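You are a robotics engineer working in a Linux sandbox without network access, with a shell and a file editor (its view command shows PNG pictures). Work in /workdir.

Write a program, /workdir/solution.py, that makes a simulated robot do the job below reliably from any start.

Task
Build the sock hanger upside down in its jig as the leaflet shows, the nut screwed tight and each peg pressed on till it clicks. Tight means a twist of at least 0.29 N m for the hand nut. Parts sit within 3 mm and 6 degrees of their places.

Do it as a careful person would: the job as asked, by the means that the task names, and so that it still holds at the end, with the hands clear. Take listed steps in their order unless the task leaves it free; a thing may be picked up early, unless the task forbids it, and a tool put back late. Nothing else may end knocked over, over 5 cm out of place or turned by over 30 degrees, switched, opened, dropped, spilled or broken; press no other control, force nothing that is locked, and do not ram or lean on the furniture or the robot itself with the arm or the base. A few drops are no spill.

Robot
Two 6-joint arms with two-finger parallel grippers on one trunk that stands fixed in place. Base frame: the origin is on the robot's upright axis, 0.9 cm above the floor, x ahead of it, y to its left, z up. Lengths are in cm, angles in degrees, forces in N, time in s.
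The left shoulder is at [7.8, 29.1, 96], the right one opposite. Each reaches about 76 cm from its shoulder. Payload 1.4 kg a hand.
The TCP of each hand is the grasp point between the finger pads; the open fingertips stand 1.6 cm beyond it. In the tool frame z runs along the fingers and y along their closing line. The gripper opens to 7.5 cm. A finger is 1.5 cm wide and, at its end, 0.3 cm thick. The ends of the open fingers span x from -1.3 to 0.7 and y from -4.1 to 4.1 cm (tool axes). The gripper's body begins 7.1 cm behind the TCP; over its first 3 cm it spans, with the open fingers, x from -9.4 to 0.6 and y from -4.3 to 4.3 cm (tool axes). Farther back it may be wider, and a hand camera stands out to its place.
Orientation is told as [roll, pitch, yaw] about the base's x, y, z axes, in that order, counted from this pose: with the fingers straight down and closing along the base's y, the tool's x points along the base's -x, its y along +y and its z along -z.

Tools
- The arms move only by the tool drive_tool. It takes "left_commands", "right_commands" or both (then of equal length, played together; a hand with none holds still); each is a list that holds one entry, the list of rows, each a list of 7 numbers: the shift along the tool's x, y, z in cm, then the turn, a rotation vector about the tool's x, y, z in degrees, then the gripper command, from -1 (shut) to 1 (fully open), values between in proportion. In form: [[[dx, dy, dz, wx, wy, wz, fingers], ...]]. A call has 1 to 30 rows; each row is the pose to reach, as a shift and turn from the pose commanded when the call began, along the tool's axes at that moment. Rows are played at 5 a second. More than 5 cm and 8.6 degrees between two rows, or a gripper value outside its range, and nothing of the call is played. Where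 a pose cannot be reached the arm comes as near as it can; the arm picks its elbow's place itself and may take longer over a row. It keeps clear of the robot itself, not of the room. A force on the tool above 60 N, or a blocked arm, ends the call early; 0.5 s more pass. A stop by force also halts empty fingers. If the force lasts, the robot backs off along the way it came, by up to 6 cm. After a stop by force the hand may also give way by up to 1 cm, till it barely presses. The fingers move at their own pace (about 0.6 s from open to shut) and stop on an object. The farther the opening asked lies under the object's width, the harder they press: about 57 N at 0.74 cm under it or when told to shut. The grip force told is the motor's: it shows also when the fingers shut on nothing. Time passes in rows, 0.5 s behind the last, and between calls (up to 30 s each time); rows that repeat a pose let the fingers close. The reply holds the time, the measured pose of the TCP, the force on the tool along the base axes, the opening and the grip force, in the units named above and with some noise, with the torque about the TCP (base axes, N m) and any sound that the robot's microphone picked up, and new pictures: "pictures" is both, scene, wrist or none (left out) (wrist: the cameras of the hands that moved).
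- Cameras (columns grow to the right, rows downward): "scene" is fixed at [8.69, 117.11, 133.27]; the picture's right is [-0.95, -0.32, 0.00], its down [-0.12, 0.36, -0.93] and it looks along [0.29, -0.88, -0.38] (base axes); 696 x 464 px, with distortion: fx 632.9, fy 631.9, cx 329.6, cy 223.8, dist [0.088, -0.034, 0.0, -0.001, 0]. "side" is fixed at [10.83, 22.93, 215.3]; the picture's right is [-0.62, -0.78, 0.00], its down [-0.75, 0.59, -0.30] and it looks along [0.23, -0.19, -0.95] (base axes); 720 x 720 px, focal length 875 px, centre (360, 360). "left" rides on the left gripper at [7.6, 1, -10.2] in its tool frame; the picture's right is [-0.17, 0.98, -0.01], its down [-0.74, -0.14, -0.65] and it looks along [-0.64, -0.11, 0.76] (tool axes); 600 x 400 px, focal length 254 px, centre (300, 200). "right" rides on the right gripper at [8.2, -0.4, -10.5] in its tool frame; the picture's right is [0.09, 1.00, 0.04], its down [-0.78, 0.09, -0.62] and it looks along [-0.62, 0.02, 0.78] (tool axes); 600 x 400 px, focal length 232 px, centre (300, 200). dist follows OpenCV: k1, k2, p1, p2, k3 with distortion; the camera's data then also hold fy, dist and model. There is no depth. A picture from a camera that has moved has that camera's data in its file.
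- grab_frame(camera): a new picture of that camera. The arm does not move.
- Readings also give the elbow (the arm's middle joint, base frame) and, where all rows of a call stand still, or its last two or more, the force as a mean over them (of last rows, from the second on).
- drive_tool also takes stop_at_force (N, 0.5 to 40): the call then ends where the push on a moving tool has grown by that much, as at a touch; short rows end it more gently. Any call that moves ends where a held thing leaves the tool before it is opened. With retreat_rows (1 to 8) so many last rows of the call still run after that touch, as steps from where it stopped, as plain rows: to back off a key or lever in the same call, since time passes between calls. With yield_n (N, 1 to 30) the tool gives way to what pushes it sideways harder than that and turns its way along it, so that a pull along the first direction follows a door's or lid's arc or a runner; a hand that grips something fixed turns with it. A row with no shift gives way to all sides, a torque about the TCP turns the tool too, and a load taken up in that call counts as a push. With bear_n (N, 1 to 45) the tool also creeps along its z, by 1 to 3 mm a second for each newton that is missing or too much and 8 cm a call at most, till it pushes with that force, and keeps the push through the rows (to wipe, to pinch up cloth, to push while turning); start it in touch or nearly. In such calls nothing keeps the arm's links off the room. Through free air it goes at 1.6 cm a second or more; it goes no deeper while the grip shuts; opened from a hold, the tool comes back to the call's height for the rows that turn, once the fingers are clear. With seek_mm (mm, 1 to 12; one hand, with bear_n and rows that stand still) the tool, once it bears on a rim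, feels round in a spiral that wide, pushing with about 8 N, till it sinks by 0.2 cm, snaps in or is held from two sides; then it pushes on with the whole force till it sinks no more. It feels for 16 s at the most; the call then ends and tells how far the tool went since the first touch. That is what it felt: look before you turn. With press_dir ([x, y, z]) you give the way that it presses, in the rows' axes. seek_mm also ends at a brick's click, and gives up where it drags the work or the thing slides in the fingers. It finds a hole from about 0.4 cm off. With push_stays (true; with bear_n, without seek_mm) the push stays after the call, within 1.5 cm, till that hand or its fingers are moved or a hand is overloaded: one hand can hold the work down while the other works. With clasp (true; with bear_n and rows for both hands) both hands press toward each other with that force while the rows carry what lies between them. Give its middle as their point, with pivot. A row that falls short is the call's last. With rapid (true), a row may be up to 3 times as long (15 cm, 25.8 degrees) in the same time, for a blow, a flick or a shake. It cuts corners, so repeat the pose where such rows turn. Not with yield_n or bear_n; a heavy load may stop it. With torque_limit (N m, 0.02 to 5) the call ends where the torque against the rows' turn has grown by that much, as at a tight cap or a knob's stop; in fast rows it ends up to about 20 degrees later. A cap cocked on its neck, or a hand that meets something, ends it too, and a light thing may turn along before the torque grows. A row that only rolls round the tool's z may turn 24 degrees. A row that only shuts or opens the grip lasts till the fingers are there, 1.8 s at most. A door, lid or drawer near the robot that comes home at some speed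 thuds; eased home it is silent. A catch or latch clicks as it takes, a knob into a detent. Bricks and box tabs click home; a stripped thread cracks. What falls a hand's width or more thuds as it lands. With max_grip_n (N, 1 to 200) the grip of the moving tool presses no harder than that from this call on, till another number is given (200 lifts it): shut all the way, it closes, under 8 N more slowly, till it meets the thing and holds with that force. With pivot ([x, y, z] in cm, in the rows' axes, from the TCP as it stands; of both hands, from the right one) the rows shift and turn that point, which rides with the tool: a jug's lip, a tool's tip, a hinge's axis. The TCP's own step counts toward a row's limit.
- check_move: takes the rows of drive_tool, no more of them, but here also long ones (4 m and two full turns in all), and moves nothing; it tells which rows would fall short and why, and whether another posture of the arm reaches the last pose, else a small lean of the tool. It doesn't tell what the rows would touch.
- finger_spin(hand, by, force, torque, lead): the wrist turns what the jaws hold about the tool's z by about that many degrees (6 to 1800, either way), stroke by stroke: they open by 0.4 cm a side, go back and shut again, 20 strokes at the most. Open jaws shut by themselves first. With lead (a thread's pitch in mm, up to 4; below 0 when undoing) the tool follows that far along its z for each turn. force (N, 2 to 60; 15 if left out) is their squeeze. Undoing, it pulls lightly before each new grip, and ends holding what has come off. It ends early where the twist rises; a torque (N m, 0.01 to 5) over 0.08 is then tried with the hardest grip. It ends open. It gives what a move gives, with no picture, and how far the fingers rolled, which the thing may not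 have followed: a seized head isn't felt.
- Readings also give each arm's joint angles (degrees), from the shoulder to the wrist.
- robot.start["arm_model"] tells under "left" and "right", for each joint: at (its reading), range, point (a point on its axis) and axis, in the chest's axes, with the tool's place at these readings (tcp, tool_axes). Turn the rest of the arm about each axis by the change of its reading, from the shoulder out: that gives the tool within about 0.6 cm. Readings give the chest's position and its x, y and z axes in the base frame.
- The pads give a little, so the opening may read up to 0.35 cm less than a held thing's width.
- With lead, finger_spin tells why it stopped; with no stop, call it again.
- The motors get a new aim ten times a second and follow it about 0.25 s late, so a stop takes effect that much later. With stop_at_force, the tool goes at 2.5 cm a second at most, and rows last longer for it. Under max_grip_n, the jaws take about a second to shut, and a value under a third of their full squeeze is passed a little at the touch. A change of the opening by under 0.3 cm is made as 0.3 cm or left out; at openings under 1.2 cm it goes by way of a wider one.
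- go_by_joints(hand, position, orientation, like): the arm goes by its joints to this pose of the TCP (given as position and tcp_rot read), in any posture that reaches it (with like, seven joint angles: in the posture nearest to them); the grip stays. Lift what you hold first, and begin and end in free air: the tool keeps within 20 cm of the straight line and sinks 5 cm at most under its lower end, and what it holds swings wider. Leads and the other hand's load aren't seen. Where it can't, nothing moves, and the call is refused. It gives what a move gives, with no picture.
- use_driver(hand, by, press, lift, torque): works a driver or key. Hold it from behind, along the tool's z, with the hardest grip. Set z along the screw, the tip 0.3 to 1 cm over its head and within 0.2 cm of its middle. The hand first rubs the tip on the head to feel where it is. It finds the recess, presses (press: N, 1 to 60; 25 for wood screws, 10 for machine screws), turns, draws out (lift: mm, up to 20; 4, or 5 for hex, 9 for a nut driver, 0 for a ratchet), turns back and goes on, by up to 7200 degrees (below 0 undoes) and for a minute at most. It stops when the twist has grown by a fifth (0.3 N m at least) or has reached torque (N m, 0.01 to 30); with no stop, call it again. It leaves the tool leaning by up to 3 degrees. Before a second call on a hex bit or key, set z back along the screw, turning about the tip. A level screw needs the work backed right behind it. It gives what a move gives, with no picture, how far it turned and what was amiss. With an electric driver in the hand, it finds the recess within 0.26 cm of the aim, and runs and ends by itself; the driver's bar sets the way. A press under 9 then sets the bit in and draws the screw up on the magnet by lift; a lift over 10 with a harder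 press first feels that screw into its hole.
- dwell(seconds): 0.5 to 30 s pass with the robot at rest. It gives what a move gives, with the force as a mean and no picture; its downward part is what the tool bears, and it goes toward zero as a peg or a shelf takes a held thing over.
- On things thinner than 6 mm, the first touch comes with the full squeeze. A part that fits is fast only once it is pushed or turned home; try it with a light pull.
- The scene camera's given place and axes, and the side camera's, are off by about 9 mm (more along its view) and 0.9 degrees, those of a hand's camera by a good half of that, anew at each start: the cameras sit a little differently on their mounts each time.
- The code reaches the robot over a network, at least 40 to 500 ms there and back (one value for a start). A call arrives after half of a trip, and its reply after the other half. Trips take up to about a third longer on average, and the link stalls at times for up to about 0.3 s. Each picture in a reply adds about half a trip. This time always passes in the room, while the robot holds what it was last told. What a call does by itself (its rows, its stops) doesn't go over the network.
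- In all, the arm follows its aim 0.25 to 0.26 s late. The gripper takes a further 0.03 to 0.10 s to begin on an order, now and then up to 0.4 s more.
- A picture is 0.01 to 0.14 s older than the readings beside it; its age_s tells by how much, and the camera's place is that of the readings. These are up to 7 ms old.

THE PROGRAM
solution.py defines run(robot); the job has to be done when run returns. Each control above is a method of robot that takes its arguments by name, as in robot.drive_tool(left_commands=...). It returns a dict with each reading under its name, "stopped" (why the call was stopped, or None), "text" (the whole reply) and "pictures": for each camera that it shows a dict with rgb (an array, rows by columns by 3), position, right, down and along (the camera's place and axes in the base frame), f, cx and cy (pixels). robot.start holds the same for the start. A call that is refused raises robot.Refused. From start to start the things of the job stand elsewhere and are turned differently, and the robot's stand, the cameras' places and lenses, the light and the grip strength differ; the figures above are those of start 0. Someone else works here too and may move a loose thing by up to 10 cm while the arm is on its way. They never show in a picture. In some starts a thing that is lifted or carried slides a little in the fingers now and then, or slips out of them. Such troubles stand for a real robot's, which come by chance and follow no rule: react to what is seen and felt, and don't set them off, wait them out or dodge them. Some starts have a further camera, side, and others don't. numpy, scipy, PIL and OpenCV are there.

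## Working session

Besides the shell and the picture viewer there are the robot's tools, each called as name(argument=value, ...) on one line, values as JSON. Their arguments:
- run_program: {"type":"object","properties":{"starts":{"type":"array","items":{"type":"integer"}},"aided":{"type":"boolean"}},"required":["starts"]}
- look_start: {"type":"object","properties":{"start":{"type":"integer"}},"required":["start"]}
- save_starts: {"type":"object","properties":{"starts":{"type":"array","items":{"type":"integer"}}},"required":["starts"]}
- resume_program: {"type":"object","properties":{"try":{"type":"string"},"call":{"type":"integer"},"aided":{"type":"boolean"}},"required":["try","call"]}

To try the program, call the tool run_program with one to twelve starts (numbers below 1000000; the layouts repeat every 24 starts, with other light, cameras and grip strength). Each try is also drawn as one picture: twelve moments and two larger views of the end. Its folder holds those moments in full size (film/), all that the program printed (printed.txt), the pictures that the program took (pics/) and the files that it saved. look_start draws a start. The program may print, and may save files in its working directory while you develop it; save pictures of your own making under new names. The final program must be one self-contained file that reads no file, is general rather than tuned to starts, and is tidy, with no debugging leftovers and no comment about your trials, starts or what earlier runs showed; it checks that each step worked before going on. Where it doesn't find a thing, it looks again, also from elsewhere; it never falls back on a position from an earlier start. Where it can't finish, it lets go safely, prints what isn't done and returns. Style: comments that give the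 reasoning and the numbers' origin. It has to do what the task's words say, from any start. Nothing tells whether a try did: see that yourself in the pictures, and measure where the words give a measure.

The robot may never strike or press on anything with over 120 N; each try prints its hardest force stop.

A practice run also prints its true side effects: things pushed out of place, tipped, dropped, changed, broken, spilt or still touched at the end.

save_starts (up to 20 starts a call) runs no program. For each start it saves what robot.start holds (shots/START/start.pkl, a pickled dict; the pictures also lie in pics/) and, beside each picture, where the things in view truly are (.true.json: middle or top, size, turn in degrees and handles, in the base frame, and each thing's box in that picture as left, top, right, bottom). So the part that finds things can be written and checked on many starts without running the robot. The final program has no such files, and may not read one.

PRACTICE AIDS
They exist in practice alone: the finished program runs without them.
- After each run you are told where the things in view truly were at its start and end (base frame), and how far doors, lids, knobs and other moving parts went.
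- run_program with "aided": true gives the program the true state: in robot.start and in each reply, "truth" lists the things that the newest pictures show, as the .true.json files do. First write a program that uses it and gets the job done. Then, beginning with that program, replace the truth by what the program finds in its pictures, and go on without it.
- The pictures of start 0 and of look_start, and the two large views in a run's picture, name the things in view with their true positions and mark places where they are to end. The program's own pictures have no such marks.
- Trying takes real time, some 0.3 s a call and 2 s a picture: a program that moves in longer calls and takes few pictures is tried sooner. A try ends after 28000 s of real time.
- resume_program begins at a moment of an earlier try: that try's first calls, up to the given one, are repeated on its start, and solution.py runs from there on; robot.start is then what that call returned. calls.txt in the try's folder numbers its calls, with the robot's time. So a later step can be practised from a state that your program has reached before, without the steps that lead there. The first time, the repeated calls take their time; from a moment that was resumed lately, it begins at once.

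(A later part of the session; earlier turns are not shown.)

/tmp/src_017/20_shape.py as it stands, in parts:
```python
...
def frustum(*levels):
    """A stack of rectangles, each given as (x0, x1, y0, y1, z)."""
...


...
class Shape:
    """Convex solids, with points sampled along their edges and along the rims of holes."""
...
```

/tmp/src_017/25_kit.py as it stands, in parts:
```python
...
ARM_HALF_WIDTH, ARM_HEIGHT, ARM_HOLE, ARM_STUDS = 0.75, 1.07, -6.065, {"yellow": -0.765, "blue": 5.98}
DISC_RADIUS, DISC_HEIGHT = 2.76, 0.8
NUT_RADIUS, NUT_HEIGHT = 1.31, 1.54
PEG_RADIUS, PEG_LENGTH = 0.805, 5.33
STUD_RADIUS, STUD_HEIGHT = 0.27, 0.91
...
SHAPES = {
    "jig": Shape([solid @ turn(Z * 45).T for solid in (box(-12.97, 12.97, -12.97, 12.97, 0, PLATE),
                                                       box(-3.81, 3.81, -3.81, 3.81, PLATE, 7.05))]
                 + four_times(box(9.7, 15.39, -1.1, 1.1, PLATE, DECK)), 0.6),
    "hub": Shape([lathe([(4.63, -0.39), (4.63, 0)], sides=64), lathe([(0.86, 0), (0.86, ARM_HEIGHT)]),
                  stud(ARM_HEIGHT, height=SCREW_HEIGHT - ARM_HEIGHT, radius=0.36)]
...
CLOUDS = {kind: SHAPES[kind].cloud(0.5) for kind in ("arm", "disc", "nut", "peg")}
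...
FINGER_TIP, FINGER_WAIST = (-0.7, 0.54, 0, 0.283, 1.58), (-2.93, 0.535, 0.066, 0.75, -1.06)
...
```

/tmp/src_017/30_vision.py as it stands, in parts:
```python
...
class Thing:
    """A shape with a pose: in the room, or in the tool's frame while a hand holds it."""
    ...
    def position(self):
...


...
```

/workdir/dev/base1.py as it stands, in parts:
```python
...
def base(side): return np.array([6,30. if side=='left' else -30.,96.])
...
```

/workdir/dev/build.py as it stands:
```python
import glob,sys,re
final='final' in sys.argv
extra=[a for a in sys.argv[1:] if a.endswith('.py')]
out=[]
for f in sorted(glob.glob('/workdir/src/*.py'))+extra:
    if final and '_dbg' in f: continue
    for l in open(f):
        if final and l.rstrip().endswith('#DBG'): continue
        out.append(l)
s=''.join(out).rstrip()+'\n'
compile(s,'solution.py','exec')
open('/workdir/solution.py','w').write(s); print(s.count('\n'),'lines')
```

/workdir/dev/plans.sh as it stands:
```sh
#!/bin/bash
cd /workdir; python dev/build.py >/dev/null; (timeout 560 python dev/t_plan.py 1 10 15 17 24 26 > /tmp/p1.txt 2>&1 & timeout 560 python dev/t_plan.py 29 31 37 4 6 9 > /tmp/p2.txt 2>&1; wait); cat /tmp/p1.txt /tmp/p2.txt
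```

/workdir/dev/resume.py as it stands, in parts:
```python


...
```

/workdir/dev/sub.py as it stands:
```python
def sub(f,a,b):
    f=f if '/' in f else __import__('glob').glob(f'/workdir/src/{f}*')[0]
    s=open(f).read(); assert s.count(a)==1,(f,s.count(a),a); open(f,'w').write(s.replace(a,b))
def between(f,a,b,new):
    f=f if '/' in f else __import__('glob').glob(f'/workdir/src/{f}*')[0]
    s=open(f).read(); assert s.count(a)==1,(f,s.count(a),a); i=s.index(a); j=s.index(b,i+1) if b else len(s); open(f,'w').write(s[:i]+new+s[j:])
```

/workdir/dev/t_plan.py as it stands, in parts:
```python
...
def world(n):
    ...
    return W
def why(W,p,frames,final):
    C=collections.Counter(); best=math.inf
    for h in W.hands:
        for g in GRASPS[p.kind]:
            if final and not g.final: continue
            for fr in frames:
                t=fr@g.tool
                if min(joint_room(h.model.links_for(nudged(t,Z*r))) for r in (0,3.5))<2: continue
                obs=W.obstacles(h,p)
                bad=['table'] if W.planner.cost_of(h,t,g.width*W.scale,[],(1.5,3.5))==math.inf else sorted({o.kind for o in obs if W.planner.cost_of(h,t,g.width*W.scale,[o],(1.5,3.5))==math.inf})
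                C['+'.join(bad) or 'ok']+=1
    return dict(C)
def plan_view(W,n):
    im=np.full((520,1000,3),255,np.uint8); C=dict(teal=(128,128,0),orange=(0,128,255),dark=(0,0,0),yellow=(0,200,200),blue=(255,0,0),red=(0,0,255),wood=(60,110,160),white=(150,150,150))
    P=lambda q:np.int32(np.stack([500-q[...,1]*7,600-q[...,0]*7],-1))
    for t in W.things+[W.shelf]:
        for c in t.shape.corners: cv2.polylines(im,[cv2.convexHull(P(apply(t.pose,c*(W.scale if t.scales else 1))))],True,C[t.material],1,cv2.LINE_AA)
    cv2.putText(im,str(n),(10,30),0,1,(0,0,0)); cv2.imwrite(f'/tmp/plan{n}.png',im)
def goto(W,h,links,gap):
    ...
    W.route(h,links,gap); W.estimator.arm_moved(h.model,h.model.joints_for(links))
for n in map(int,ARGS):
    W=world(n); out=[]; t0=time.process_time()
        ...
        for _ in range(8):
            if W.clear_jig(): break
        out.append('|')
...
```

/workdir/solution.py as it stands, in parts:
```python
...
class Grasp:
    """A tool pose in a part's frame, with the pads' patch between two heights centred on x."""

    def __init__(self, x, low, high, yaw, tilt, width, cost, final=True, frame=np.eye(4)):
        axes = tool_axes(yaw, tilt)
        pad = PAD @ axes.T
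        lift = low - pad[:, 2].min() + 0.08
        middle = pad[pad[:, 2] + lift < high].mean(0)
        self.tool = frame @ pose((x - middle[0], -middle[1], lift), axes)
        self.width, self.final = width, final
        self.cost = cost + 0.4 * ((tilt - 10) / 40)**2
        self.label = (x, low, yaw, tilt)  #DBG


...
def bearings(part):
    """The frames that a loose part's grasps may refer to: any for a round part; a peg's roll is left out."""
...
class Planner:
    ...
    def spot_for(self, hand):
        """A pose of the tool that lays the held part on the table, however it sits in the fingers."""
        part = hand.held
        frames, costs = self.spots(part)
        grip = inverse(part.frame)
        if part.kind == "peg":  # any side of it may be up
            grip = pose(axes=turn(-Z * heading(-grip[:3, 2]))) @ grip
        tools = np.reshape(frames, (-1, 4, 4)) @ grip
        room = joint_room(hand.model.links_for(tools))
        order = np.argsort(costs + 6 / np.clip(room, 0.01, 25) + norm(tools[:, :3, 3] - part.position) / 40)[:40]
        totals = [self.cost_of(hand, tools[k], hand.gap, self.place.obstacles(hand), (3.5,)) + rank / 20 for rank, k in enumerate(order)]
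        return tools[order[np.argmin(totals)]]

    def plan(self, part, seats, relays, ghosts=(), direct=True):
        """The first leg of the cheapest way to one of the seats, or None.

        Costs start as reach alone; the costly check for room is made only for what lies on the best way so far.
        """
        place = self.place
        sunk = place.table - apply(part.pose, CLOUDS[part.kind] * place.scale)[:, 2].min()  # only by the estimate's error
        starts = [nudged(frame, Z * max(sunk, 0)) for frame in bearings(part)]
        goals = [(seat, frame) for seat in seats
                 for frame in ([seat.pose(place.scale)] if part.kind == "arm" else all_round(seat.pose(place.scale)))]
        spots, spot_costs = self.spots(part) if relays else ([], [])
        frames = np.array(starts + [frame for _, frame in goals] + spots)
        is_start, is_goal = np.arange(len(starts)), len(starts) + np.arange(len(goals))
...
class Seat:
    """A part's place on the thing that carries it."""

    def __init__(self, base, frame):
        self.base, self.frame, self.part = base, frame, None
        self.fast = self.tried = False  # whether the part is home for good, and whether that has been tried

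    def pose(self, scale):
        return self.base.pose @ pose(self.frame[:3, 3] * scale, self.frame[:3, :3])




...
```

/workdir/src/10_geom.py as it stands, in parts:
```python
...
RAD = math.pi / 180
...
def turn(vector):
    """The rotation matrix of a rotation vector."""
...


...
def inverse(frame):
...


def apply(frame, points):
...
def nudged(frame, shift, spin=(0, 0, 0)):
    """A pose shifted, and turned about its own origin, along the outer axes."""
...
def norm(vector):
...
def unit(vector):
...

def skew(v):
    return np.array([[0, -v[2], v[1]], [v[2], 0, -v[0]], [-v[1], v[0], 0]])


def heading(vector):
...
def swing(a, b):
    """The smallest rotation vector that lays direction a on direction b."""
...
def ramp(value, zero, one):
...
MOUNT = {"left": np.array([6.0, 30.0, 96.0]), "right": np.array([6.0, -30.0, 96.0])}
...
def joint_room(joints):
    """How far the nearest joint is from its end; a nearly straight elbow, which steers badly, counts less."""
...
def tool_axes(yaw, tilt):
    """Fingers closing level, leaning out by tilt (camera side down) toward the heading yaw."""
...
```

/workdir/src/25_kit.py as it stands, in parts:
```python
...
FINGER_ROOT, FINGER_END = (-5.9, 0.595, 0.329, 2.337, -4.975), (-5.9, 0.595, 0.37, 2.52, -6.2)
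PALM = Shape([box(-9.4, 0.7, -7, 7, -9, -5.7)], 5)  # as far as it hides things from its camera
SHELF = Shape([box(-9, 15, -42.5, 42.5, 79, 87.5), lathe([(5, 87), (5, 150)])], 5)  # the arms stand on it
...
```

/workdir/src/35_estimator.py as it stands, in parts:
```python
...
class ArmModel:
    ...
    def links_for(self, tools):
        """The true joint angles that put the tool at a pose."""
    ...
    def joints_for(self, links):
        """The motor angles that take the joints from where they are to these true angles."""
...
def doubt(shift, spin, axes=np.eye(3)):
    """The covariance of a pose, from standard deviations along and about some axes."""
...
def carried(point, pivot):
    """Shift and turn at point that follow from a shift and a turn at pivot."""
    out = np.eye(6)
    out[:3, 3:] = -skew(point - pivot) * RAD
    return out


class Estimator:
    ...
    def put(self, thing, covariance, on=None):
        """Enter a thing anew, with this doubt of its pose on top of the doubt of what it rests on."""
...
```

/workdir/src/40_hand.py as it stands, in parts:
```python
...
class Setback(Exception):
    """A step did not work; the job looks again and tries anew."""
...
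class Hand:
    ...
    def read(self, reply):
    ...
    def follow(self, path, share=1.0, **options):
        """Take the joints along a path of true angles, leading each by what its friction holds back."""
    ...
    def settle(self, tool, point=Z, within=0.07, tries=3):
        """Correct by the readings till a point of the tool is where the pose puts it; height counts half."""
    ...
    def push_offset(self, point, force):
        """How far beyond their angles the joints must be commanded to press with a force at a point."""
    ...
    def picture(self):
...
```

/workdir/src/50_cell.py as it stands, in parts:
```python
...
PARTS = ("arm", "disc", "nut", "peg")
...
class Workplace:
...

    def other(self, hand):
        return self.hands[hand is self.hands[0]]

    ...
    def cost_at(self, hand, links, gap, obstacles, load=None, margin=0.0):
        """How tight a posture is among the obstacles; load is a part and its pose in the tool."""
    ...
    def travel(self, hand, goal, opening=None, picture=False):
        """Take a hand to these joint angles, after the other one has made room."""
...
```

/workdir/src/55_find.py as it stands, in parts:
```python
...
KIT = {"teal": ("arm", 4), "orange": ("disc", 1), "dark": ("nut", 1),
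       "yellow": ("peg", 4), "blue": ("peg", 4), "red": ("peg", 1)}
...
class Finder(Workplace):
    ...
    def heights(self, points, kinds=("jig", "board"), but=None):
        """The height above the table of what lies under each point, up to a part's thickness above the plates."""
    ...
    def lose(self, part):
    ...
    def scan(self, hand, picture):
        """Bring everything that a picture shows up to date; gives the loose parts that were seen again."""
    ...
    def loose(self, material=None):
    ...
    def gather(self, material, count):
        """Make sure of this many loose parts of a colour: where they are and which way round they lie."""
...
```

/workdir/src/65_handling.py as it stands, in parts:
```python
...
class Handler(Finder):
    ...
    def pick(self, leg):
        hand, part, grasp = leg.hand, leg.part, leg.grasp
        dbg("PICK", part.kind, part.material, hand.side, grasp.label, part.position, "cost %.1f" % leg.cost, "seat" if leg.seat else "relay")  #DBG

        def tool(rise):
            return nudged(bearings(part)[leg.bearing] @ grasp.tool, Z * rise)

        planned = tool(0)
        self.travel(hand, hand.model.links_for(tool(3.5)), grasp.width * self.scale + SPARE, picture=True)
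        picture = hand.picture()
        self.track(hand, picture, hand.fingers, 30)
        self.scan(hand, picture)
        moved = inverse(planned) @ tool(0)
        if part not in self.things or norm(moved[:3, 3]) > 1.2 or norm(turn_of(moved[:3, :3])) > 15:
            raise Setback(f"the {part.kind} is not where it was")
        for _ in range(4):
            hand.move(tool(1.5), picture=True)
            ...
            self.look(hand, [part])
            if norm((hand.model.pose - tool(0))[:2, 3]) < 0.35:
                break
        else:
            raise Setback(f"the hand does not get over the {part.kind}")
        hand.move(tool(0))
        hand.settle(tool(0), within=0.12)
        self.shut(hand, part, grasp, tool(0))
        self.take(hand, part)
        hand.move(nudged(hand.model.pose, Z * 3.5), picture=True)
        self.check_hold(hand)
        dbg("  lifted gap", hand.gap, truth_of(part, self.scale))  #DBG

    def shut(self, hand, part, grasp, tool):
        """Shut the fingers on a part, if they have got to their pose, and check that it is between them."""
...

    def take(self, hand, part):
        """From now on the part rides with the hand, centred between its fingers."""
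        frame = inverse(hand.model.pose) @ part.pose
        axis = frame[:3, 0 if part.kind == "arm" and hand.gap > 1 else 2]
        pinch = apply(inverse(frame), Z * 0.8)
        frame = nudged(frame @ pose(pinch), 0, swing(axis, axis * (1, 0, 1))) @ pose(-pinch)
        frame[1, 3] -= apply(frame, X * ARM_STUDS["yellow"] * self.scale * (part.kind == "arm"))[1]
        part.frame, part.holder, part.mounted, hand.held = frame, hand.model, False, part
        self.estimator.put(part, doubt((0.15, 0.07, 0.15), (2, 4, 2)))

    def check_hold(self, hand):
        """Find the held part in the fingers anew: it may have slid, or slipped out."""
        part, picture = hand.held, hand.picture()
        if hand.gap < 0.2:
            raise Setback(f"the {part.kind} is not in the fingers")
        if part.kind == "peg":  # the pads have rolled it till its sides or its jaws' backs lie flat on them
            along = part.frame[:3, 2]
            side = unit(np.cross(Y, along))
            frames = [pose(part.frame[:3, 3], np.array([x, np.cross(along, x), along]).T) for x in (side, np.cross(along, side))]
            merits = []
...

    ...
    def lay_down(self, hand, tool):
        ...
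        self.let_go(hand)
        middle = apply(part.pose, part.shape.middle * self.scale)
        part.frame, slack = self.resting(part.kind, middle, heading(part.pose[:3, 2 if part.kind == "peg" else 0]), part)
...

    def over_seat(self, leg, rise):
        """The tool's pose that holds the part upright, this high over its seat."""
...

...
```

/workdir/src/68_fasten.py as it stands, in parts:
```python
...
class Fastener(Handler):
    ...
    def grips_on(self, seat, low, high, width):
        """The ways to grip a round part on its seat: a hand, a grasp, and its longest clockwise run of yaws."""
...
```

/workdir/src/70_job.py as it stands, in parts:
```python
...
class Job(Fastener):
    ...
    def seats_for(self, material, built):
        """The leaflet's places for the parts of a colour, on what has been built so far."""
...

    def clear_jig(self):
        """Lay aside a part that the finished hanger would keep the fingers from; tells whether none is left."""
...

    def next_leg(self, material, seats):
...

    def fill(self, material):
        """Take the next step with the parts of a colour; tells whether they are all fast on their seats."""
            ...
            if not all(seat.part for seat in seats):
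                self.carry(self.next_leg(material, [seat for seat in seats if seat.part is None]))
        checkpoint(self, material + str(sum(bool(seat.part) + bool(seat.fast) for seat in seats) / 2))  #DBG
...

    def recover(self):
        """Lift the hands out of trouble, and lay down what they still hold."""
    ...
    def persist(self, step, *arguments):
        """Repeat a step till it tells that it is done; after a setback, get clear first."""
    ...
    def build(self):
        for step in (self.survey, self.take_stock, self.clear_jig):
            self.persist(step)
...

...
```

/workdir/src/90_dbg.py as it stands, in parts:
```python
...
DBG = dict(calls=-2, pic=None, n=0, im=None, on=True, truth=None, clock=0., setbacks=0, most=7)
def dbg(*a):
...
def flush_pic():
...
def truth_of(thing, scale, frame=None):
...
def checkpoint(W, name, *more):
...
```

```bash
cd /workdir && cp -r src /tmp/src_bak1 && cat > src/60_plan.py <<'EOF'
# ---------------------------------------------------------------------------
# Planning. The arms reach far only with the fingers leaning outward, and a
# lying peg has to end upright, so one grip often can't take a part to its
# seat. Then the part is laid on a free spot and gripped anew, by either hand.
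# ---------------------------------------------------------------------------

PAD = np.array([(x, 0, z) for z in np.arange(-0.5, 1.6, 0.1) for x in np.arange(0.5, -0.7 + 0.845 * (z - 1.58), -0.1)])
PAD_LENGTH = 2.6  # of a finger, level, as far as it comes down beside a part
SPARE = 1.3  # the fingers open this much wider than a part
# A lying peg's level frame (x toward its jaws, z up) in its own, where x is the side that is up.
LYING = pose(axes=np.array([Z, -Y, X]).T)
ALL_ROUND = range(0, 360, 15)
SKEWS = {"arm": (0, -20, 20, -40, 40), "peg": (0, -15, 15, -30, 30, -45, 45), "disc": ALL_ROUND, "nut": ALL_ROUND}


class Grasp:
    """A tool pose in a part's frame, with the pads' patch between two heights centred on x.

    The pads turn the part till their closing line has only those of the part's axes in it that square names.
    """

    def __init__(self, x, low, high, yaw, tilt, width, cost, final=True, square=(1, 1, 0), frame=np.eye(4)):
        axes = tool_axes(yaw, tilt)
        pad = PAD @ axes.T
        lift = low - pad[:, 2].min() + 0.08
        middle = pad[pad[:, 2] + lift < high].mean(0)
        self.pinch, self.from_pinch = frame @ pose(X * x), pose((-middle[0], -middle[1], lift), axes)
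        self.tool = self.pinch @ self.from_pinch
        self.width, self.final, self.square, self.along = width, final, square, yaw % 180 == 0
        self.cost = cost + 0.4 * ((tilt - 10) / 40)**2
        self.label = (x, low, yaw, tilt)  #DBG

    def turned(self, skew):
        return self.pinch @ pose(axes=turn(Z * skew)) @ self.from_pinch

    def span(self, kind, skew):
        """How wide a part is between fingers that come down askew."""
        if kind in ("disc", "nut"):
            return self.width
        return (self.width + PAD_LENGTH * abs(math.sin(skew * RAD))) / math.cos(skew * RAD)

    def toll(self, kind, skew):
        """What that costs: a long part swings round on the table as the fingers shut."""
        if kind in ("disc", "nut") or skew == 0:
            return 0.0
        return (abs(skew) / 12)**1.6 * (1 + (kind == "arm")) if self.along else math.inf


def grasps_for(kind):
    tilts = (-32, -24, -12, 0, 12, 24, 34, 44)
    if kind == "arm":
        body = [Grasp(x, 0.22, ARM_HEIGHT, yaw, tilt, 2 * ARM_HALF_WIDTH, cost + 0.3 * (yaw != 0), abs(x) < 3, Y)
                for x, cost in ((-2.4, 0), (0.6, 0.7), (-4.2, 1.5), (3.6, 1.5)) for yaw in (0, 180) for tilt in tilts]
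        return body + [Grasp(ARM_STUDS["yellow"], ARM_HEIGHT + 0.15, ARM_HEIGHT + STUD_HEIGHT, yaw, tilt, 2 * STUD_RADIUS, 6, False)
                       for yaw in (-120, -90, -60, 60, 90, 120) for tilt in (20, 32, 44)]
    if kind == "peg":
        across = [Grasp(x, low, 0.6, yaw, tilt, 2 * PEG_RADIUS, cost, low < -0.3 and x > 2.5, frame=LYING)
                  for x, low, cost in ((2.85, -0.47, 0), (3.7, -0.42, 1.0), (0.8, -0.55, 2.0), (2.6, 0.15, 6.0))
                  for yaw in (0, 180) for tilt in tilts + (-38, 48)]
        return across + [Grasp(PEG_LENGTH / 2, -0.32, 0.4, yaw + off, tilt, PEG_LENGTH, 3 + abs(off) / 5, False, (1, 1, 1), LYING)
                         for yaw in (90, -90) for off in (0, -15, 15) for tilt in (-20, 0, 20, 34, 44)]
    width, high = (2 * DISC_RADIUS, DISC_HEIGHT) if kind == "disc" else (2 * NUT_RADIUS, 1.3)
    return [Grasp(0, 0.2 if kind == "disc" else 0.3, high, 0, tilt, width, 0) for tilt in tilts]


GRASPS = {kind: grasps_for(kind) for kind in PARTS}


def bearing(part):
    """The frame that a loose part's grasps refer to: its own, but a peg's roll is left out."""
    if part.kind != "peg":
        return part.pose
    along = part.pose[:3, 2]
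    level = unit(np.cross(along, Z))
    return pose(part.position, np.array([np.cross(level, along), level, along]).T)


# One carry: a hand grips a part and takes it to the tool pose end, on a seat, or on the table if seat is None.
Leg = collections.namedtuple("Leg", "cost hand part grasp skew end seat")


class Seat:
    """A part's place on the thing that carries it."""

    def __init__(self, base, frame):
        self.base, self.frame, self.part = base, frame, None
        self.fast = self.tried = False  # whether the part is home for good, and whether that has been tried

    def pose(self, scale):
        return self.base.pose @ pose(self.frame[:3, 3] * scale, self.frame[:3, :3])


class Planner:
    REGRIP = 4.0  # the cost of laying a part down on the way

    def __init__(self, place):
        self.place = place
        self.mistrust = collections.Counter()  # added costs of what has failed lately

    def free_table(self, things):
        """A map, in centimetres with the robot in its middle, of the room to these things and the known ground's rim."""
        free = np.zeros((240, 240), np.uint8)
        cv2.fillConvexPoly(free, cv2.convexHull(np.int32(self.place.ground + 120.5)), 1)
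        free = cv2.dilate(free, np.ones((3, 3), np.uint8))
        for thing in things:
            for corners in thing.shape.corners:
                cv2.fillConvexPoly(free, cv2.convexHull(np.int32(apply(thing.pose, corners * self.place.scale)[:, :2] + 120.5)), 0)
        return cv2.distanceTransform(free, cv2.DIST_L2, 5).T

    def spots(self, part):
        """Poses on the bare table, with their costs."""
        place = self.place
        free = self.free_table(thing for thing in place.things if thing is not part)
        rest = {"peg": turn(Y * 3) @ LYING[:3, :3].T}.get(part.kind, np.eye(3))
        grid = np.array(list(itertools.product(range(20, 70, 4), range(-68, 69, 4))))
        frames, costs = [], []
        for yaw in range(0, 360, 30):
            axes = turn(Z * yaw) @ rest
            points = CLOUDS[part.kind] * place.scale @ axes.T
            origins = grid - points[:, :2].mean(0)
            cells = np.int32(origins[:, None] + points[:, :2] + 120.5)
            for origin, room in zip(origins, free[cells[..., 0], cells[..., 1]].min(1)):
                if room > 1.9:
                    frames.append(pose((*origin, place.table - points[:, 2].min()), axes))
                    costs.append(4 / min(room, 7))
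        return frames, costs

    def cost_of(self, hand, tool, gaps, obstacles, slack=2):
        """The cost of coming down on a pose from above with the first gap between the fingers, and of the others there."""
        worst = 0.0
        for rise, gap in [(0, gap) for gap in gaps] + [(1.5, gaps[0]), (3.5, gaps[0])]:
            links = hand.model.links_for(nudged(tool, Z * rise))
            if joint_room(hand.model.joints_for(links)) < slack:
                return math.inf
            worst = max(worst, self.place.cost_at(hand, links, min(gap, hand.OPEN), obstacles))
            if worst == math.inf:
                break
        return worst

    def spot_for(self, hand):
        """A pose of the tool that lays the held part on the table, however it sits in the fingers."""
        part = hand.held
        frames, costs = self.spots(part)
        grip = inverse(part.frame)
        if part.kind == "peg":  # any side of it may be up
            grip = pose(axes=turn(-Z * heading(-grip[:3, 2]))) @ grip
        tools = np.reshape(frames, (-1, 4, 4)) @ grip
        room = joint_room(hand.model.links_for(tools))
        order = np.argsort(costs + 6 / np.clip(room, 0.01, 25) + norm(tools[:, :3, 3] - part.position) / 40)[:40]
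        totals = [self.cost_of(hand, tools[k], [hand.gap + SPARE], self.place.obstacles(hand)) + rank / 20 for rank, k in enumerate(order)]
        return tools[order[np.argmin(totals)]]

    def plan(self, part, seats, relays, ghosts=(), direct=True):
        """The first leg of the cheapest way to one of the seats, or None.

        Costs start as reach alone; the costly check for room is made only for what lies on the best way so far.
        """
        place, kind = self.place, part.kind
        grasps, skews = GRASPS[kind], SKEWS[kind]
        grips = list(itertools.product(place.hands, grasps))
        lying = nudged(bearing(part), Z * max(place.table - place.cloud(part)[:, 2].min(), 0))  # whatever the estimate's error
        goals = [(seat, seat.pose(place.scale) @ pose(axes=turn(Z * yaw))) for seat in seats for yaw in ((0,) if kind == "arm" else ALL_ROUND)]
        spots, spot_costs = self.spots(part) if relays else ([], [])
        # One row for each skew at the start, then for each goal, then for each spot; one column for each grip.
        tools = np.concatenate([lying @ np.array([[grasp.turned(skew) for grasp in grasps] for skew in skews]),
                                np.array([frame for _, frame in goals] + spots)[:, None] @ np.array([grasp.tool for grasp in grasps])])
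        is_start, is_goal, is_spot = np.split(np.arange(len(tools)), (len(skews), len(skews) + len(goals)))
        links = np.concatenate([hand.model.links_for(tools) for hand in place.hands], 1)
        room = joint_room(links)
        costs = np.where(room < 2, np.inf, 6 / np.clip(room, 2, 25) + 1.5 * ramp(np.abs(links[..., 4]), 45, 80))
        costs += [(grasp.cost + self.mistrust[hand, grasp]) / 2 for hand, grasp in grips]
        costs[is_start] += [[grasp.toll(kind, skew) for _, grasp in grips] for skew in skews]
        costs[is_goal] += [0 if grasp.final else np.inf for _, grasp in grips]
        costs[is_spot] += np.reshape(spot_costs, (-1, 1))
        unchecked = np.ones(costs.shape, bool)
        for count in range(600):
            # The longer the search, the more it favours what it has checked already.
            way = self.cheapest(costs + unchecked * (0.5 + 0.04 * count), is_start, is_goal, is_spot, direct)
            if way is None:
                return None
            fresh = [step for step in way if unchecked[step]]
            if not fresh:
                (start, grip), (end, _) = way[:2]
                hand, grasp = grips[grip]
                total = sum(costs[step] for step in way) + self.REGRIP * (len(way) / 2 - 1)
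                seat = goals[end - len(skews)][0] if len(way) == 2 else None
                return Leg(total, hand, part, grasp, skews[start], tools[end, grip % len(grasps)], seat)
            for row, grip in fresh:
                hand, grasp = grips[grip]
                span = grasp.span(kind, skews[row] if row in is_start else 0)
                obstacles = place.obstacles(hand, part) + ([] if row in is_goal else list(ghosts))
                gaps = span * place.scale + SPARE, grasp.width * place.scale
                costs[row, grip] += self.cost_of(hand, tools[row, grip % len(grasps)], gaps, obstacles)
                unchecked[row, grip] = False
        return None

    def cheapest(self, costs, starts, goals, spots, direct):
        """The cheapest chain of (row, grip) pairs from a start to a goal, with up to three regrips."""
        grips = np.arange(costs.shape[1])
        first, last = starts[costs[starts].argmin(0)], goals[costs[goals].argmin(0)]
        to_go, stages, best, way = costs[last, grips], [], math.inf, None
        for regrips in range(4 if len(spots) else 1):
            if regrips:
                onward = costs[spots] + to_go
                via = costs[spots] + onward.min(1)[:, None] + self.REGRIP
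                to_go = via.min(0)
                stages.insert(0, (via.argmin(0), onward.argmin(1)))
            totals = costs[first, grips] + to_go
            if totals.min() < best and (regrips or direct):
                best, grip = totals.min(), totals.argmin()
                way = [(first[grip], grip)]
                for spot_of, grip_of in stages:
                    spot = spot_of[grip]
                    way += [(spots[spot], grip), (spots[spot], grip_of[spot])]
                    grip = grip_of[spot]
                way.append((last[grip], grip))
        return way

    def shifts_for(self, part, seats, ghosts):
        """The ways along which a part could be slid, each with the cost of going on from where it ends."""
        place, lying, cloud = self.place, part.frame, self.place.cloud(part)
        ground, floor = self.free_table(()), cloud[:, 2].min() - place.table
        for yaw in range(0, 360, 30):
            way = turn(Z * yaw)[:, 0]
            length = next((length for length in range(1, 8) if ground[tuple(np.int32(cloud.mean(0) + way * length + 120.5)[:2])] < 2
                           or place.heights(cloud + way * length, ("jig", "board", "leaflet", *PARTS), part).max() > floor + 0.5), 8) - 1
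            if length > 2:
                part.frame = nudged(lying, way * length)
                leg, reach = self.plan(part, seats, True, ghosts), min(norm(part.position - mount) for mount in MOUNT.values())
                part.frame = lying
                yield (leg.cost if leg else 30) / 3 + reach / 2, yaw, way * length

    def stroke_for(self, part, seats, ghosts):
        """A stroke of the shut fingertips that rakes a part in: a hand, the tool's pose at its start, and the shift.

        They needn't close level, so the tool may roll its camera aside and lean farther out. They come down
        behind the part if they reach that far, or else on its back.
        """
        place, options = self.place, []
        cloud, middle = place.cloud(part), place.middle(part)
        for (onward, yaw, shift), hand, beyond in itertools.product(self.shifts_for(part, seats, ghosts), place.hands, (2.2, 0.6, -1.0)):
            way = unit(shift)
            spot = middle - way * beyond
            floor = max(place.heights(spot[None], ("jig", "board", *PARTS))[0] + place.table, cloud[:, 2].min() + 0.4)
            for swivel, tilt, roll in itertools.product((0, -25, 25), (0, 25, 44, 50, 56, 62), (0, -35, 35, -70, 70, -100, 100)):
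                axes = tool_axes(heading(spot - MOUNT[hand.side]) + swivel, tilt) @ turn(Z * roll)
                tool = pose((*spot[:2], floor) - min(SHUT_TIP @ axes.T, key=lambda corner: corner[2]), axes)
                room = joint_room(hand.model.links_for(np.array([tool, nudged(tool, shift)]))).min()
                if room > -1:
                    cost = onward + self.mistrust[part, yaw] - beyond + 6 / np.clip(room, 2, 25)
                    options.append((cost, hand, tool, shift + way * max(beyond - 1.2, 0), yaw))
        best = math.inf, None
        for cost, hand, tool, shift, yaw in sorted(options, key=lambda option: option[0]):
            for share in (0, 1, 0.5):
                if cost < best[0]:
                    cost += self.cost_of(hand, nudged(tool, shift * share + Z * 0.1), [0], place.obstacles(hand, part), -1) / 2
            if cost < best[0]:
                best = cost, hand, tool, shift, yaw
        if best[1] is None:
            raise Setback(f"a {part.material} {part.kind} is out of reach")
        self.mistrust[part, best[4]] += 1.5
        dbg("RAKE", part.material, middle, "cost %.1f" % best[0], best[1].side, "tip", apply(best[2], Z * 1.58) - middle, "shift", best[3], best[1].model.links_for(best[2]).round())  #DBG
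        return best[1:4]

EOF
cat > /tmp/e.py <<'EOF'
exec(open('/workdir/dev/sub.py').read())
import re
sub('25','''PALM = Shape(''','''SHUT_TIP = frustum((*FINGER_TIP[:2], -FINGER_TIP[3], *FINGER_TIP[3:]))[0]
PALM = Shape(''')
sub('50','''    def other(self, hand):''','''    def middle(self, thing):
        return apply(thing.pose, thing.shape.middle * self.scale)

    def cloud(self, part):
        return apply(part.pose, CLOUDS[part.kind] * self.scale)

    def other(self, hand):''')
for f in ('55_find','65_handling','70_job'):
    p=f'/workdir/src/{f}.py'; s=open(p).read(); print(f,s.count('apply(part.pose, part.shape.middle * self.scale)'))
    open(p,'w').write(s.replace('apply(part.pose, part.shape.middle * self.scale)','self.middle(part)'))
sub('10','def skew(v):','def cross_matrix(v):')
sub('35','-skew(point','-cross_matrix(point')
sub('65','bearings(part)[leg.bearing] @ grasp.tool','bearing(part) @ grasp.turned(leg.skew)')
sub('65','grasp.label, part.position','grasp.label, leg.skew, part.position')
sub('65','tool(3.5)), grasp.width * self.scale + SPARE,','tool(3.5)), grasp.span(part.kind, leg.skew) * self.scale + SPARE,')
sub('65','self.take(hand, part)','self.take(hand, part, grasp)')
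between('65','    def take(','    def check_hold(','''    def take(self, hand, part, grasp):
        """From now on the part rides with the hand, squared up and centred between its fingers."""
        pinch = grasp.pinch[:3, 3]
        frame = inverse(hand.model.pose) @ part.pose @ pose(pinch)
        frame = nudged(frame, -Y * frame[1, 3], swing(frame[:3, :3] @ (frame[1, :3] * grasp.square), Y))
        part.frame, part.holder, part.mounted, hand.held = frame @ pose(-pinch), hand.model, False, part
        self.estimator.put(part, doubt((0.15, 0.07, 0.15), (2, 4, 2)))

''')
sub('65','''        if part.kind == "peg":  # the pads have rolled''','''        if part.kind == "peg" and hand.gap < 3:  # the pads have rolled''')
sub('65','''    def over_seat(''','''    def rake(self, part, hand, tool, shift):
        """Slide a part along with the shut fingertips, which bear down with about 3 N, and find it anew."""
        before = self.middle(part)
        self.travel(hand, hand.model.links_for(nudged(tool, Z * 3.5)), 0, picture=True)
        self.scan(hand, hand.picture())
        if part not in self.things or norm(self.middle(part) - before) > 1.2:
            raise Setback(f"the {part.kind} is not where it was")
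        tool = nudged(tool, self.middle(part) - before)
        hand.settle(nudged(tool, Z * 0.8), within=0.2)
        press = hand.push_offset(apply(tool, SHUT_TIP.mean(0)), -Z * 3)
        path = [hand.model.links_for(nudged(tool, shift * share)) for share in np.linspace(0, 1, 14)]
        hand.follow(path[:1] + [links + press for links in path] + [hand.model.links_for(nudged(tool, shift + Z * 3.5))], picture=True)
        part.frame = nudged(part.frame, shift)
        self.lose(part)
        self.scan(hand, hand.picture())

    def over_seat(''')
between('70','    def clear_jig(','    def fill(','''    def make_ready(self):
        """Fetch a part that is out of reach, or that the finished hanger would keep the fingers from; tells whether none is left."""
        built, ghosts = {}, []
        for material, (kind, count) in KIT.items():
            self.gather(material, count)
            seats = built[material] = self.seats_for(material, built)
            for seat in seats:
                seat.part = Thing(kind, SHAPES[kind], material, seat.pose(self.scale))
                seat.part.mounted = True
                ghosts.append(seat.part)
            for part in self.loose(material):
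                later = self.planner.plan(part, seats, True, ghosts)
                hemmed_in = not later or later.cost > 8 and kind != "arm" and norm(part.position - self.jig.position) < 22
                now = hemmed_in and self.planner.plan(part, seats, True, direct=False)
                if hemmed_in: dbg("CLEAR?", material, part.position, later and round(later.cost, 1), now and round(now.cost, 1))  #DBG
                if now and (not later or later.cost > now.cost + 1):
                    self.carry(now)
                    return False
                if not later:
                    self.rake(part, *self.planner.stroke_for(part, seats, ()))
                    return False
        return True

    def advance(self, material, seats):
        """Take a loose part of a colour one step toward one of these seats."""
        self.gather(material, len(seats))
        parts = self.loose(material)
        if not parts:
            raise Setback(f"no {material} {KIT[material][0]} is in sight")
        # Far seats first: the hand has to reach over the near ones.
        for seat in sorted(seats, key=lambda seat: -norm(seat.pose(self.scale)[:2, 3])):
            for relays, limit in ((False, 9), (True, math.inf)):
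                legs = [self.planner.plan(part, [seat], relays) for part in parts]
                legs = [leg for leg in legs if leg and leg.cost < limit]
                if legs:
                    return self.carry(min(legs, key=lambda leg: leg.cost))
        return self.rake(parts[0], *self.planner.stroke_for(parts[0], seats, ()))

''')
sub('70','self.carry(self.next_leg(material, [seat for seat in seats if seat.part is None]))','self.advance(material, [seat for seat in seats if seat.part is None])')
sub('70','self.take_stock, self.clear_jig','self.take_stock, self.make_ready')
sub('/workdir/dev/resume.py','clear_jig','make_ready')
f='/workdir/dev/t_plan.py'
between(f,'def why(','def plan_view','''def why(W,p,frames,final):
    C=collections.Counter(); best=math.inf
    for h in W.hands:
        for g in GRASPS[p.kind]:
            if final and not g.final: continue
            for fr in frames:
                if not final and g.toll(p.kind,fr)==math.inf: continue
                t=fr@g.tool if final else bearing(p)@g.turned(fr)
                gaps=g.span(p.kind,0 if final else fr)*W.scale+SPARE,g.width*W.scale
                if min(joint_room(h.model.links_for(nudged(t,Z*r))) for r in (0,3.5))<2: continue
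                obs=W.obstacles(h,p)
                bad=['table'] if W.planner.cost_of(h,t,gaps,[])==math.inf else sorted({o.kind for o in obs if W.planner.cost_of(h,t,gaps,[o])==math.inf})
                C['+'.join(bad) or 'ok']+=1
    return C.most_common(5)
''')
between(f,'for n in map(int,ARGS):',None,'''def dry(W,n):
    out=[]; t0=time.process_time()
    W.gather=lambda *a:None
    def carry(leg):
        h,p=leg.hand,leg.part
        out.append('%s%s:%s%d%s/%.0f'%(p.material[0],'' if leg.seat else '~',h.side[0].upper(),leg.grasp.label[3],('s%d'%leg.skew if leg.skew and p.kind in('arm','peg') else '')+'x'*(not leg.grasp.along),leg.cost))
        tool=bearing(p)@leg.grasp.turned(leg.skew)
        try:
            goto(W,h,h.model.links_for(nudged(tool,Z*3.5)),3)
        except Setback: out.append('NOWAY1')
        p.frame=inverse(bearing(p)@leg.grasp.tool)@p.pose; p.holder=h.model; h.held=p
        try:
            goto(W,h,h.model.links_for(nudged(leg.end,Z*3.3)),1.5)
        except Setback:
            out.append('NOWAY2')
            if globals().get('STOP'): raise ValueError(h,leg)
        p.frame=leg.end@p.frame; p.holder=h.held=None
        if leg.seat: leg.seat.part=p; leg.seat.fast=True; p.mounted=True
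    def rake(p,h,tool,shift):
        out.append('RAKE %s %s %s by %s q%s'%(p.material,h.side[0],(apply(tool,Z*1.58)-W.middle(p)).round(1),shift[:2].round(),h.model.links_for(tool).round().astype(int)))
        try: goto(W,h,h.model.links_for(nudged(tool,Z*3.5)),0)
        except Setback: out.append('NOWAY3')
        p.frame=nudged(p.frame,shift*0.75)
    W.carry=carry; W.rake=rake; m=None
    try:
        for _ in range(10):
            if W.make_ready(): break
        out.append('|')
        for m in KIT:
            seats=W.seats[m]=W.seats_for(m,W.seats)
            del seats[len(W.loose(m)):]
            for _ in range(14):
                if W.fill(m): break
            if m=='dark':
                h,g,y=max(W.grips_on(seats[0],0.4,1.3,2.62),key=lambda g:len(g[2])-8*g[1].cost); out.append('[%s%d %d]'%(h.side[0],g.label[3],len(y)*7))
    except Setback as e: 
        out.append('\\n   FAIL %s'%e)
        plan_view(W,n)
    print(n,W.hub.position[:2].round(),'%.0fs'%(time.process_time()-t0),' '.join(out),flush=True)
for n in map(int,ARGS): dry(world(n),n)
''')
EOF
python /tmp/e.py; grep -n "all_round\|bearings\|skew(" src/* ; dev/plans.sh
```

```text
55_find 3
65_handling 1
70_job 1
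1 [50. -9.] 0s 
   FAIL a teal arm is out of reach
10 [51.  6.] 19s y~:L44/11 RAKE yellow l [ 0.3 -1.1  0.7] by [0. 5.] q[-26  70 -49  45 -10  57] 
   FAIL a yellow peg is out of reach
15 [ 46. -36.] 14s RAKE teal r [ 0.9  2.3 -0.2] by [-4. -7.] q[ 20  82 -40 -10  24 -83] RAKE teal r [ 1.8  1.6 -0.2] by [-6. -3.] q[ 17  71 -23 -11  22 -86] | t:R12/1 t~:R34/11 t:R-12/2 t:R44s20/9 t~:R44x/15 t:R44/2 o:R44/3 d:R12/1 [r0 238] y:R-24/1 y:R-12/1 y~:R12/13 y:R34/3 y:R12s-15/10 b:R-12/2 b:R-12/1 b:R-12s-15/4 b~:R12/10 b:R34/2 r~:R24s-45/23 r:R-24/1
17 [43. -3.] 10s y~:L44s30/19 b~:R-24/10 | t:L24/1 t:L0/1 t:L12/2 t:L12/2 o:L24/2 d:R34/3 [r0 238] y:R-12/1 y:L-12/1 y:R34/1 y:R-24/3 b:R-12/1 b:R-24/2 b~:R44/9 b:L-12/1 b:L34s-30/10 r:R0/5
24 [51.  7.] 29s RAKE yellow l [0.  0.3 0.7] by [ 3. -2.] q[-23  61 -29  36  12   8] y~:L34x/19 RAKE blue r [ 0.6  2.4 -0.1] by [-0. -8.] q[ 27  54 -10  25  14  39] b~:L20x/15 RAKE blue l [-0.  -1.   0.9] by [4. 6.] q[-25  67 -40  41 -10  58] b~:L34s45/22 | t:L34/1 t:L34/2 t:L0/2 t:L24/2 o:L24/2 d:L34/1 [l12 196] y:R-24/3 y:L34/2 y:R44/2 y:L12s30/9 NOWAY2 b:L-24/3 b:L-12/1 b:R34/2 b:R44s-15/4 r:R-24/2
26 [41.  3.] 14s y~:R34x/15 b~:L34/14 | t:L24/4 t:L0/1 t:L12/2 t~:R44/16 t:L12/2 o:L12/2 d:L44/3 [l12 231] y:R-12/1 y:R44/5 y:R12/3 y:L12s-30/16 b:L44/2 b~:R48/10 b:L-24/1 b~:R24/10 b:L-24/1 b~:R44/11 b:L-32/1 r:L-24s30/8
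29 [39. -7.] 16s y~:L44x/18 b~:R24/10 | t:L34/1 t:L24/2 t:L24s20/8 t~:L-12s20/16 t:L12/2 o:R24/4 d:R34/5 [r0 238] y:R-12/1 y:L44/1 y:R12s-30/8 y~:R24s-30/16 y:L44/1 b:L-12/2 b:R24/4 b:R24s-15/4 b~:R24/7 b:L-32/1 r:R-12s-15/6
31 [52. -1.] 19s RAKE orange l [-0.8 -0.2  0.7] by [-6.  3.] q[-11  79 -49  16  -3 -97] RAKE orange l [ 1.2 -2.6  0.7] by [-4.  7.] q[-11  70 -31   7  -3 -97] RAKE yellow r [-0.2  1.   0. ] by [ 4. -6.] q[ 27  79 -46   8  -3 -67] RAKE yellow r [0.  1.3 1. ] by [-0. -7.] q[ 14  79 -44   6   3  98] RAKE yellow r [0.4 1.2 0.7] by [-4. -6.] q[ 10  79 -49  17   3  97] | t:R44/2 t:L44/2 t:L24/2 t~:L0/11 t:R44/2 o:L44/2 d:R44/12 [r42 133] y:R-32/2 y:R34/1 y~:R44/10 y:L-12/1 y~:R48/11 y:L-12/1 b:R-12/4 b:R-24s-15/3 b:L44/3 b:R34s15/4 r:L44s-15/4
37 [47.  1.] 17s RAKE blue r [2.2 0.5 1.3] by [-6.  0.] q[  5  81 -41  -9  23 -83] RAKE red l [-0.3 -1.2  1.1] by [4. 6.] q[-24  70 -30   6  -3 -98] RAKE red l [ 0.7 -0.6  1.2] by [-6.  3.] q[-20  72 -33  -2 -23  51] | t:L34/1 t:L0/1 t:L-24/3 t:R-32/3 NOWAY2 o:L34/2 d:R34/1 [l24 161] y:R-12/1 y:L-12s15/4 y:R44/2 y~:R0/12 y:R-12/1 b:R-12s15/3 b:L44/1 b:R-32/3 b:R44/6 r~:L44x/17 r:L-12/1
4 [40.  1.] 9s y~:L44s-30/20 | t:L0/1 t:L24/1 t:L12/2 t:L24/2 o:L34/2 d:L24/4 [l0 238] y:R-24/1 y:R44/1 y:R-24/2 y:R12s30/10 b:R34/3 b:R-12/1 b:R-12/2 b:R-24/4 r:R44/7
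6 [51. -2.] 15s y~:L34x/14 y~:R44/12 RAKE red r [ 0.9 -0.1  0.9] by [-3.  2.] q[ 21  75 -47  18  -2 -33] r~:R44x/21 | t~:L20x/17 t:R44/3 t:L44/2 t:L24/2 t~:L24/14 t:R44/2 o:L44/3 d:R34/1 [r34 147] y:R-24/2 y:R0/7 y:L44/1 y~:R44/10 y:L-12/1 b:L-12/2 b:R44/2 b:R44/6 b~:R34/10 b:L-12/1 r:R44/4
9 [49. 12.] 7s | t:L12/1 t:L24/1 t:L12/2 t:L12/1 o:L34/2 d:R44/4 [l12 231] y:R-24/2 y:R-12/1 y~:R34/11 y:L-24/1 y~:R44x/19 y:R44/2 b:L-12/1 b:R-12/1 b~:R48s-15/14 b:L-32/1 b:L34s15/15 r:R-12s30/7
```

```bash
cd /workdir && cat > dev/t_brute.py <<'EOF'
import sys; sys.argv=sys.argv[:1]
exec(open('/workdir/dev/t_plan.py').read())
for n,at in ((10,(60,6)),(24,(59,12)),(24,(60,6)),(31,(72,-4)),(37,(68,0)),(6,(69,-8))):
    W=world(n); p=min([p for p in W.loose() if p.kind=='peg'],key=lambda p:norm(W.middle(p)[:2]-at)); m=W.middle(p); py=heading(p.pose[:3,2])
    print(n,p.material,m,'yaw %.0f'%py,[(round(norm((m-M)[:2])),round(heading(m-M))) for M in MOUNT.values()])
    for lean in (0,-12,12,-24,24):
      R=[]
      for h in W.hands:
        obs=[o for o in W.obstacles(h,p) if o.kind not in PARTS]
        for yaw in range(-180,180,10):
          for tilt in range(-12,53,4):
            for dx in (-1.8,0,1.8):
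                g=Grasp(0,-0.45,0.6,0,tilt,1.6,0); sk=abs((yaw-py+90)%180-90)
                if dx and sk>40: continue
                gap=min((1.6+2.6*math.sin(sk*RAD))/max(math.cos(sk*RAD),.01),5.5)+1.3
                t=pose(m+p.pose[:3,2]*dx+Z*gap/2*abs(math.sin(lean*RAD)),turn(Z*yaw)@turn(X*lean))@g.tool
                if joint_room(h.model.links_for(t))<0: continue
                c=W.planner.cost_of(h,t,(gap,1.6),obs,0)
                if c<math.inf: R.append((round(c,1),h.side[0],yaw,round(sk),tilt,dx))
      print('   lean',lean,len(R),sorted(R)[:7])
EOF
time python dev/t_brute.py
```

```text
10 yellow [59.9   5.2  75.78] yaw -99 [(59, -25), (64, 33)]
   lean 0 0 []
   lean -12 0 []
   lean 12 0 []
   lean -24 1 [(7.8, 'l', -50, 49, 40, 0)]
   lean 24 0 []
24 yellow [58.16 12.06 75.56] yaw -155 [(55, -19), (67, 39)]
   lean 0 0 []
   lean -12 0 []
   lean 12 0 []
   lean -24 0 []
   lean 24 0 []
24 blue [60.    6.3  75.35] yaw 89 [(59, -24), (65, 34)]
   lean 0 4 [(3.3, 'l', -70, 21, 32, 1.8), (3.4, 'l', -70, 21, 36, 1.8), (3.9, 'l', -70, 21, 40, 1.8), (6.7, 'l', -70, 21, 48, 1.8)]
   lean -12 8 [(1.3, 'l', -30, 61, 28, 0), (1.9, 'l', -30, 61, 32, 0), (2.1, 'l', -20, 71, 24, 0), (2.5, 'l', -20, 71, 28, 0), (3.1, 'l', -20, 71, 32, 0), (3.7, 'l', -60, 31, 40, 1.8), (3.7, 'l', -60, 31, 44, 1.8)]
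   lean 12 5 [(5.9, 'l', -100, 9, 44, 0), (8.0, 'l', -90, 1, 36, 1.8), (8.3, 'l', -90, 1, 32, 1.8), (8.8, 'l', -100, 9, 32, -1.8), (10.3, 'l', -100, 9, 52, -1.8)]
   lean -24 11 [(1.3, 'l', -30, 61, 32, 0), (1.4, 'l', -20, 71, 24, 0), (1.5, 'l', -40, 51, 36, 0), (1.6, 'l', -30, 61, 36, 0), (2.2, 'l', -40, 51, 40, 0), (2.5, 'l', -50, 41, 40, 0), (2.6, 'l', -20, 71, 28, 0)]
   lean 24 0 []
31 yellow [71.7  -4.1  75.88] yaw 16 [(74, -27), (71, 22)]
   lean 0 0 []
   lean -12 1 [(4.1, 'r', 50, 34, 48, -1.8)]
   lean 12 0 []
   lean -24 2 [(1.6, 'r', 60, 44, 52, 0), (2.0, 'r', 60, 44, 48, 0)]
   lean 24 0 []
37 red [65.9   0.36 74.66] yaw 33 [(67, -26), (67, 27)]
   lean 0 0 []
   lean -12 0 []
   lean 12 0 []
   lean -24 0 []
   lean 24 0 []
6 red [69.   -7.8  75.19] yaw -52 [(73, -31), (67, 19)]
   lean 0 2 [(2.1, 'r', 40, 88, 48, 0), (3.0, 'r', 30, 82, 44, 0)]
   lean -12 7 [(1.8, 'r', 40, 88, 44, 0), (1.8, 'r', 50, 78, 44, 0), (2.0, 'r', 40, 88, 48, 0), (5.1, 'r', 40, 88, 52, 0), (5.6, 'r', 50, 78, 48, 0), (5.7, 'r', 60, 68, 44, 0), (6.5, 'r', 70, 58, 52, 0)]
   lean 12 1 [(3.7, 'r', 30, 82, 48, 0)]
   lean -24 17 [(1.5, 'r', 90, 38, 48, -1.8), (1.8, 'r', 50, 78, 36, 0), (2.0, 'r', 50, 78, 40, 0), (2.8, 'r', 80, 48, 40, 0), (2.9, 'r', 60, 68, 36, 0), (2.9, 'r', 70, 58, 36, 0), (2.9, 'r', 90, 38, 52, -1.8)]
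   lean 24 2 [(2.7, 'r', 20, 72, 44, 0), (6.0, 'r', 10, 62, 40, 0)]
real	0m11.306s
user	0m11.230s
sys	0m0.056s
```

```bash
cd /workdir && cat dev/build.py dev/story.sh; cat > dev/ready.py <<'EOF'


def run(robot):
    job = Job(robot)
    try:
        job.persist(job.survey); job.persist(job.take_stock)
        for k in range(7):
            try:
                if job.make_ready(): break
            except job.troubles as e:
                dbg('SETBACK', e); job.recover()
            checkpoint(job, 'ready%d' % k)
    finally:
        flush_pic()
EOF
cat > /tmp/e.py <<'EOF'
exec(open('/workdir/dev/sub.py').read())
sub('65','''        part.frame = nudged(part.frame, shift)
        self.lose(part)
''','''        dbg("  RAKED", truth_of(part, self.scale), "yaw before", heading(part.pose[:3, 2 * (part.kind == "peg")]))  #DBG
        part.frame = nudged(part.frame, shift)
        self.lose(part)
''')
EOF
python /tmp/e.py; python dev/build.py dev/ready.py
```

```text
import glob,sys,re
final='final' in sys.argv
extra=[a for a in sys.argv[1:] if a.endswith('.py')]
out=[]
for f in sorted(glob.glob('/workdir/src/*.py'))+extra:
    if final and '_dbg' in f: continue
    for l in open(f):
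        if final and l.rstrip().endswith('#DBG'): continue
        out.append(l)
s=''.join(out).rstrip()+'\n'
compile(s,'solution.py','exec')
open('/workdir/solution.py','w').write(s); print(s.count('\n'),'lines')
#!/bin/bash
# story.sh RUN START : short story of a run
grep -v "^   \|^fixture" /workdir/runs/*$1_start$2/dbg.txt | sed 's/ foot.*//; s/TRUE-est/T/; s/  */ /g; s/\[ /[/g' | cut -c1-${3:-150}
2424 lines
```

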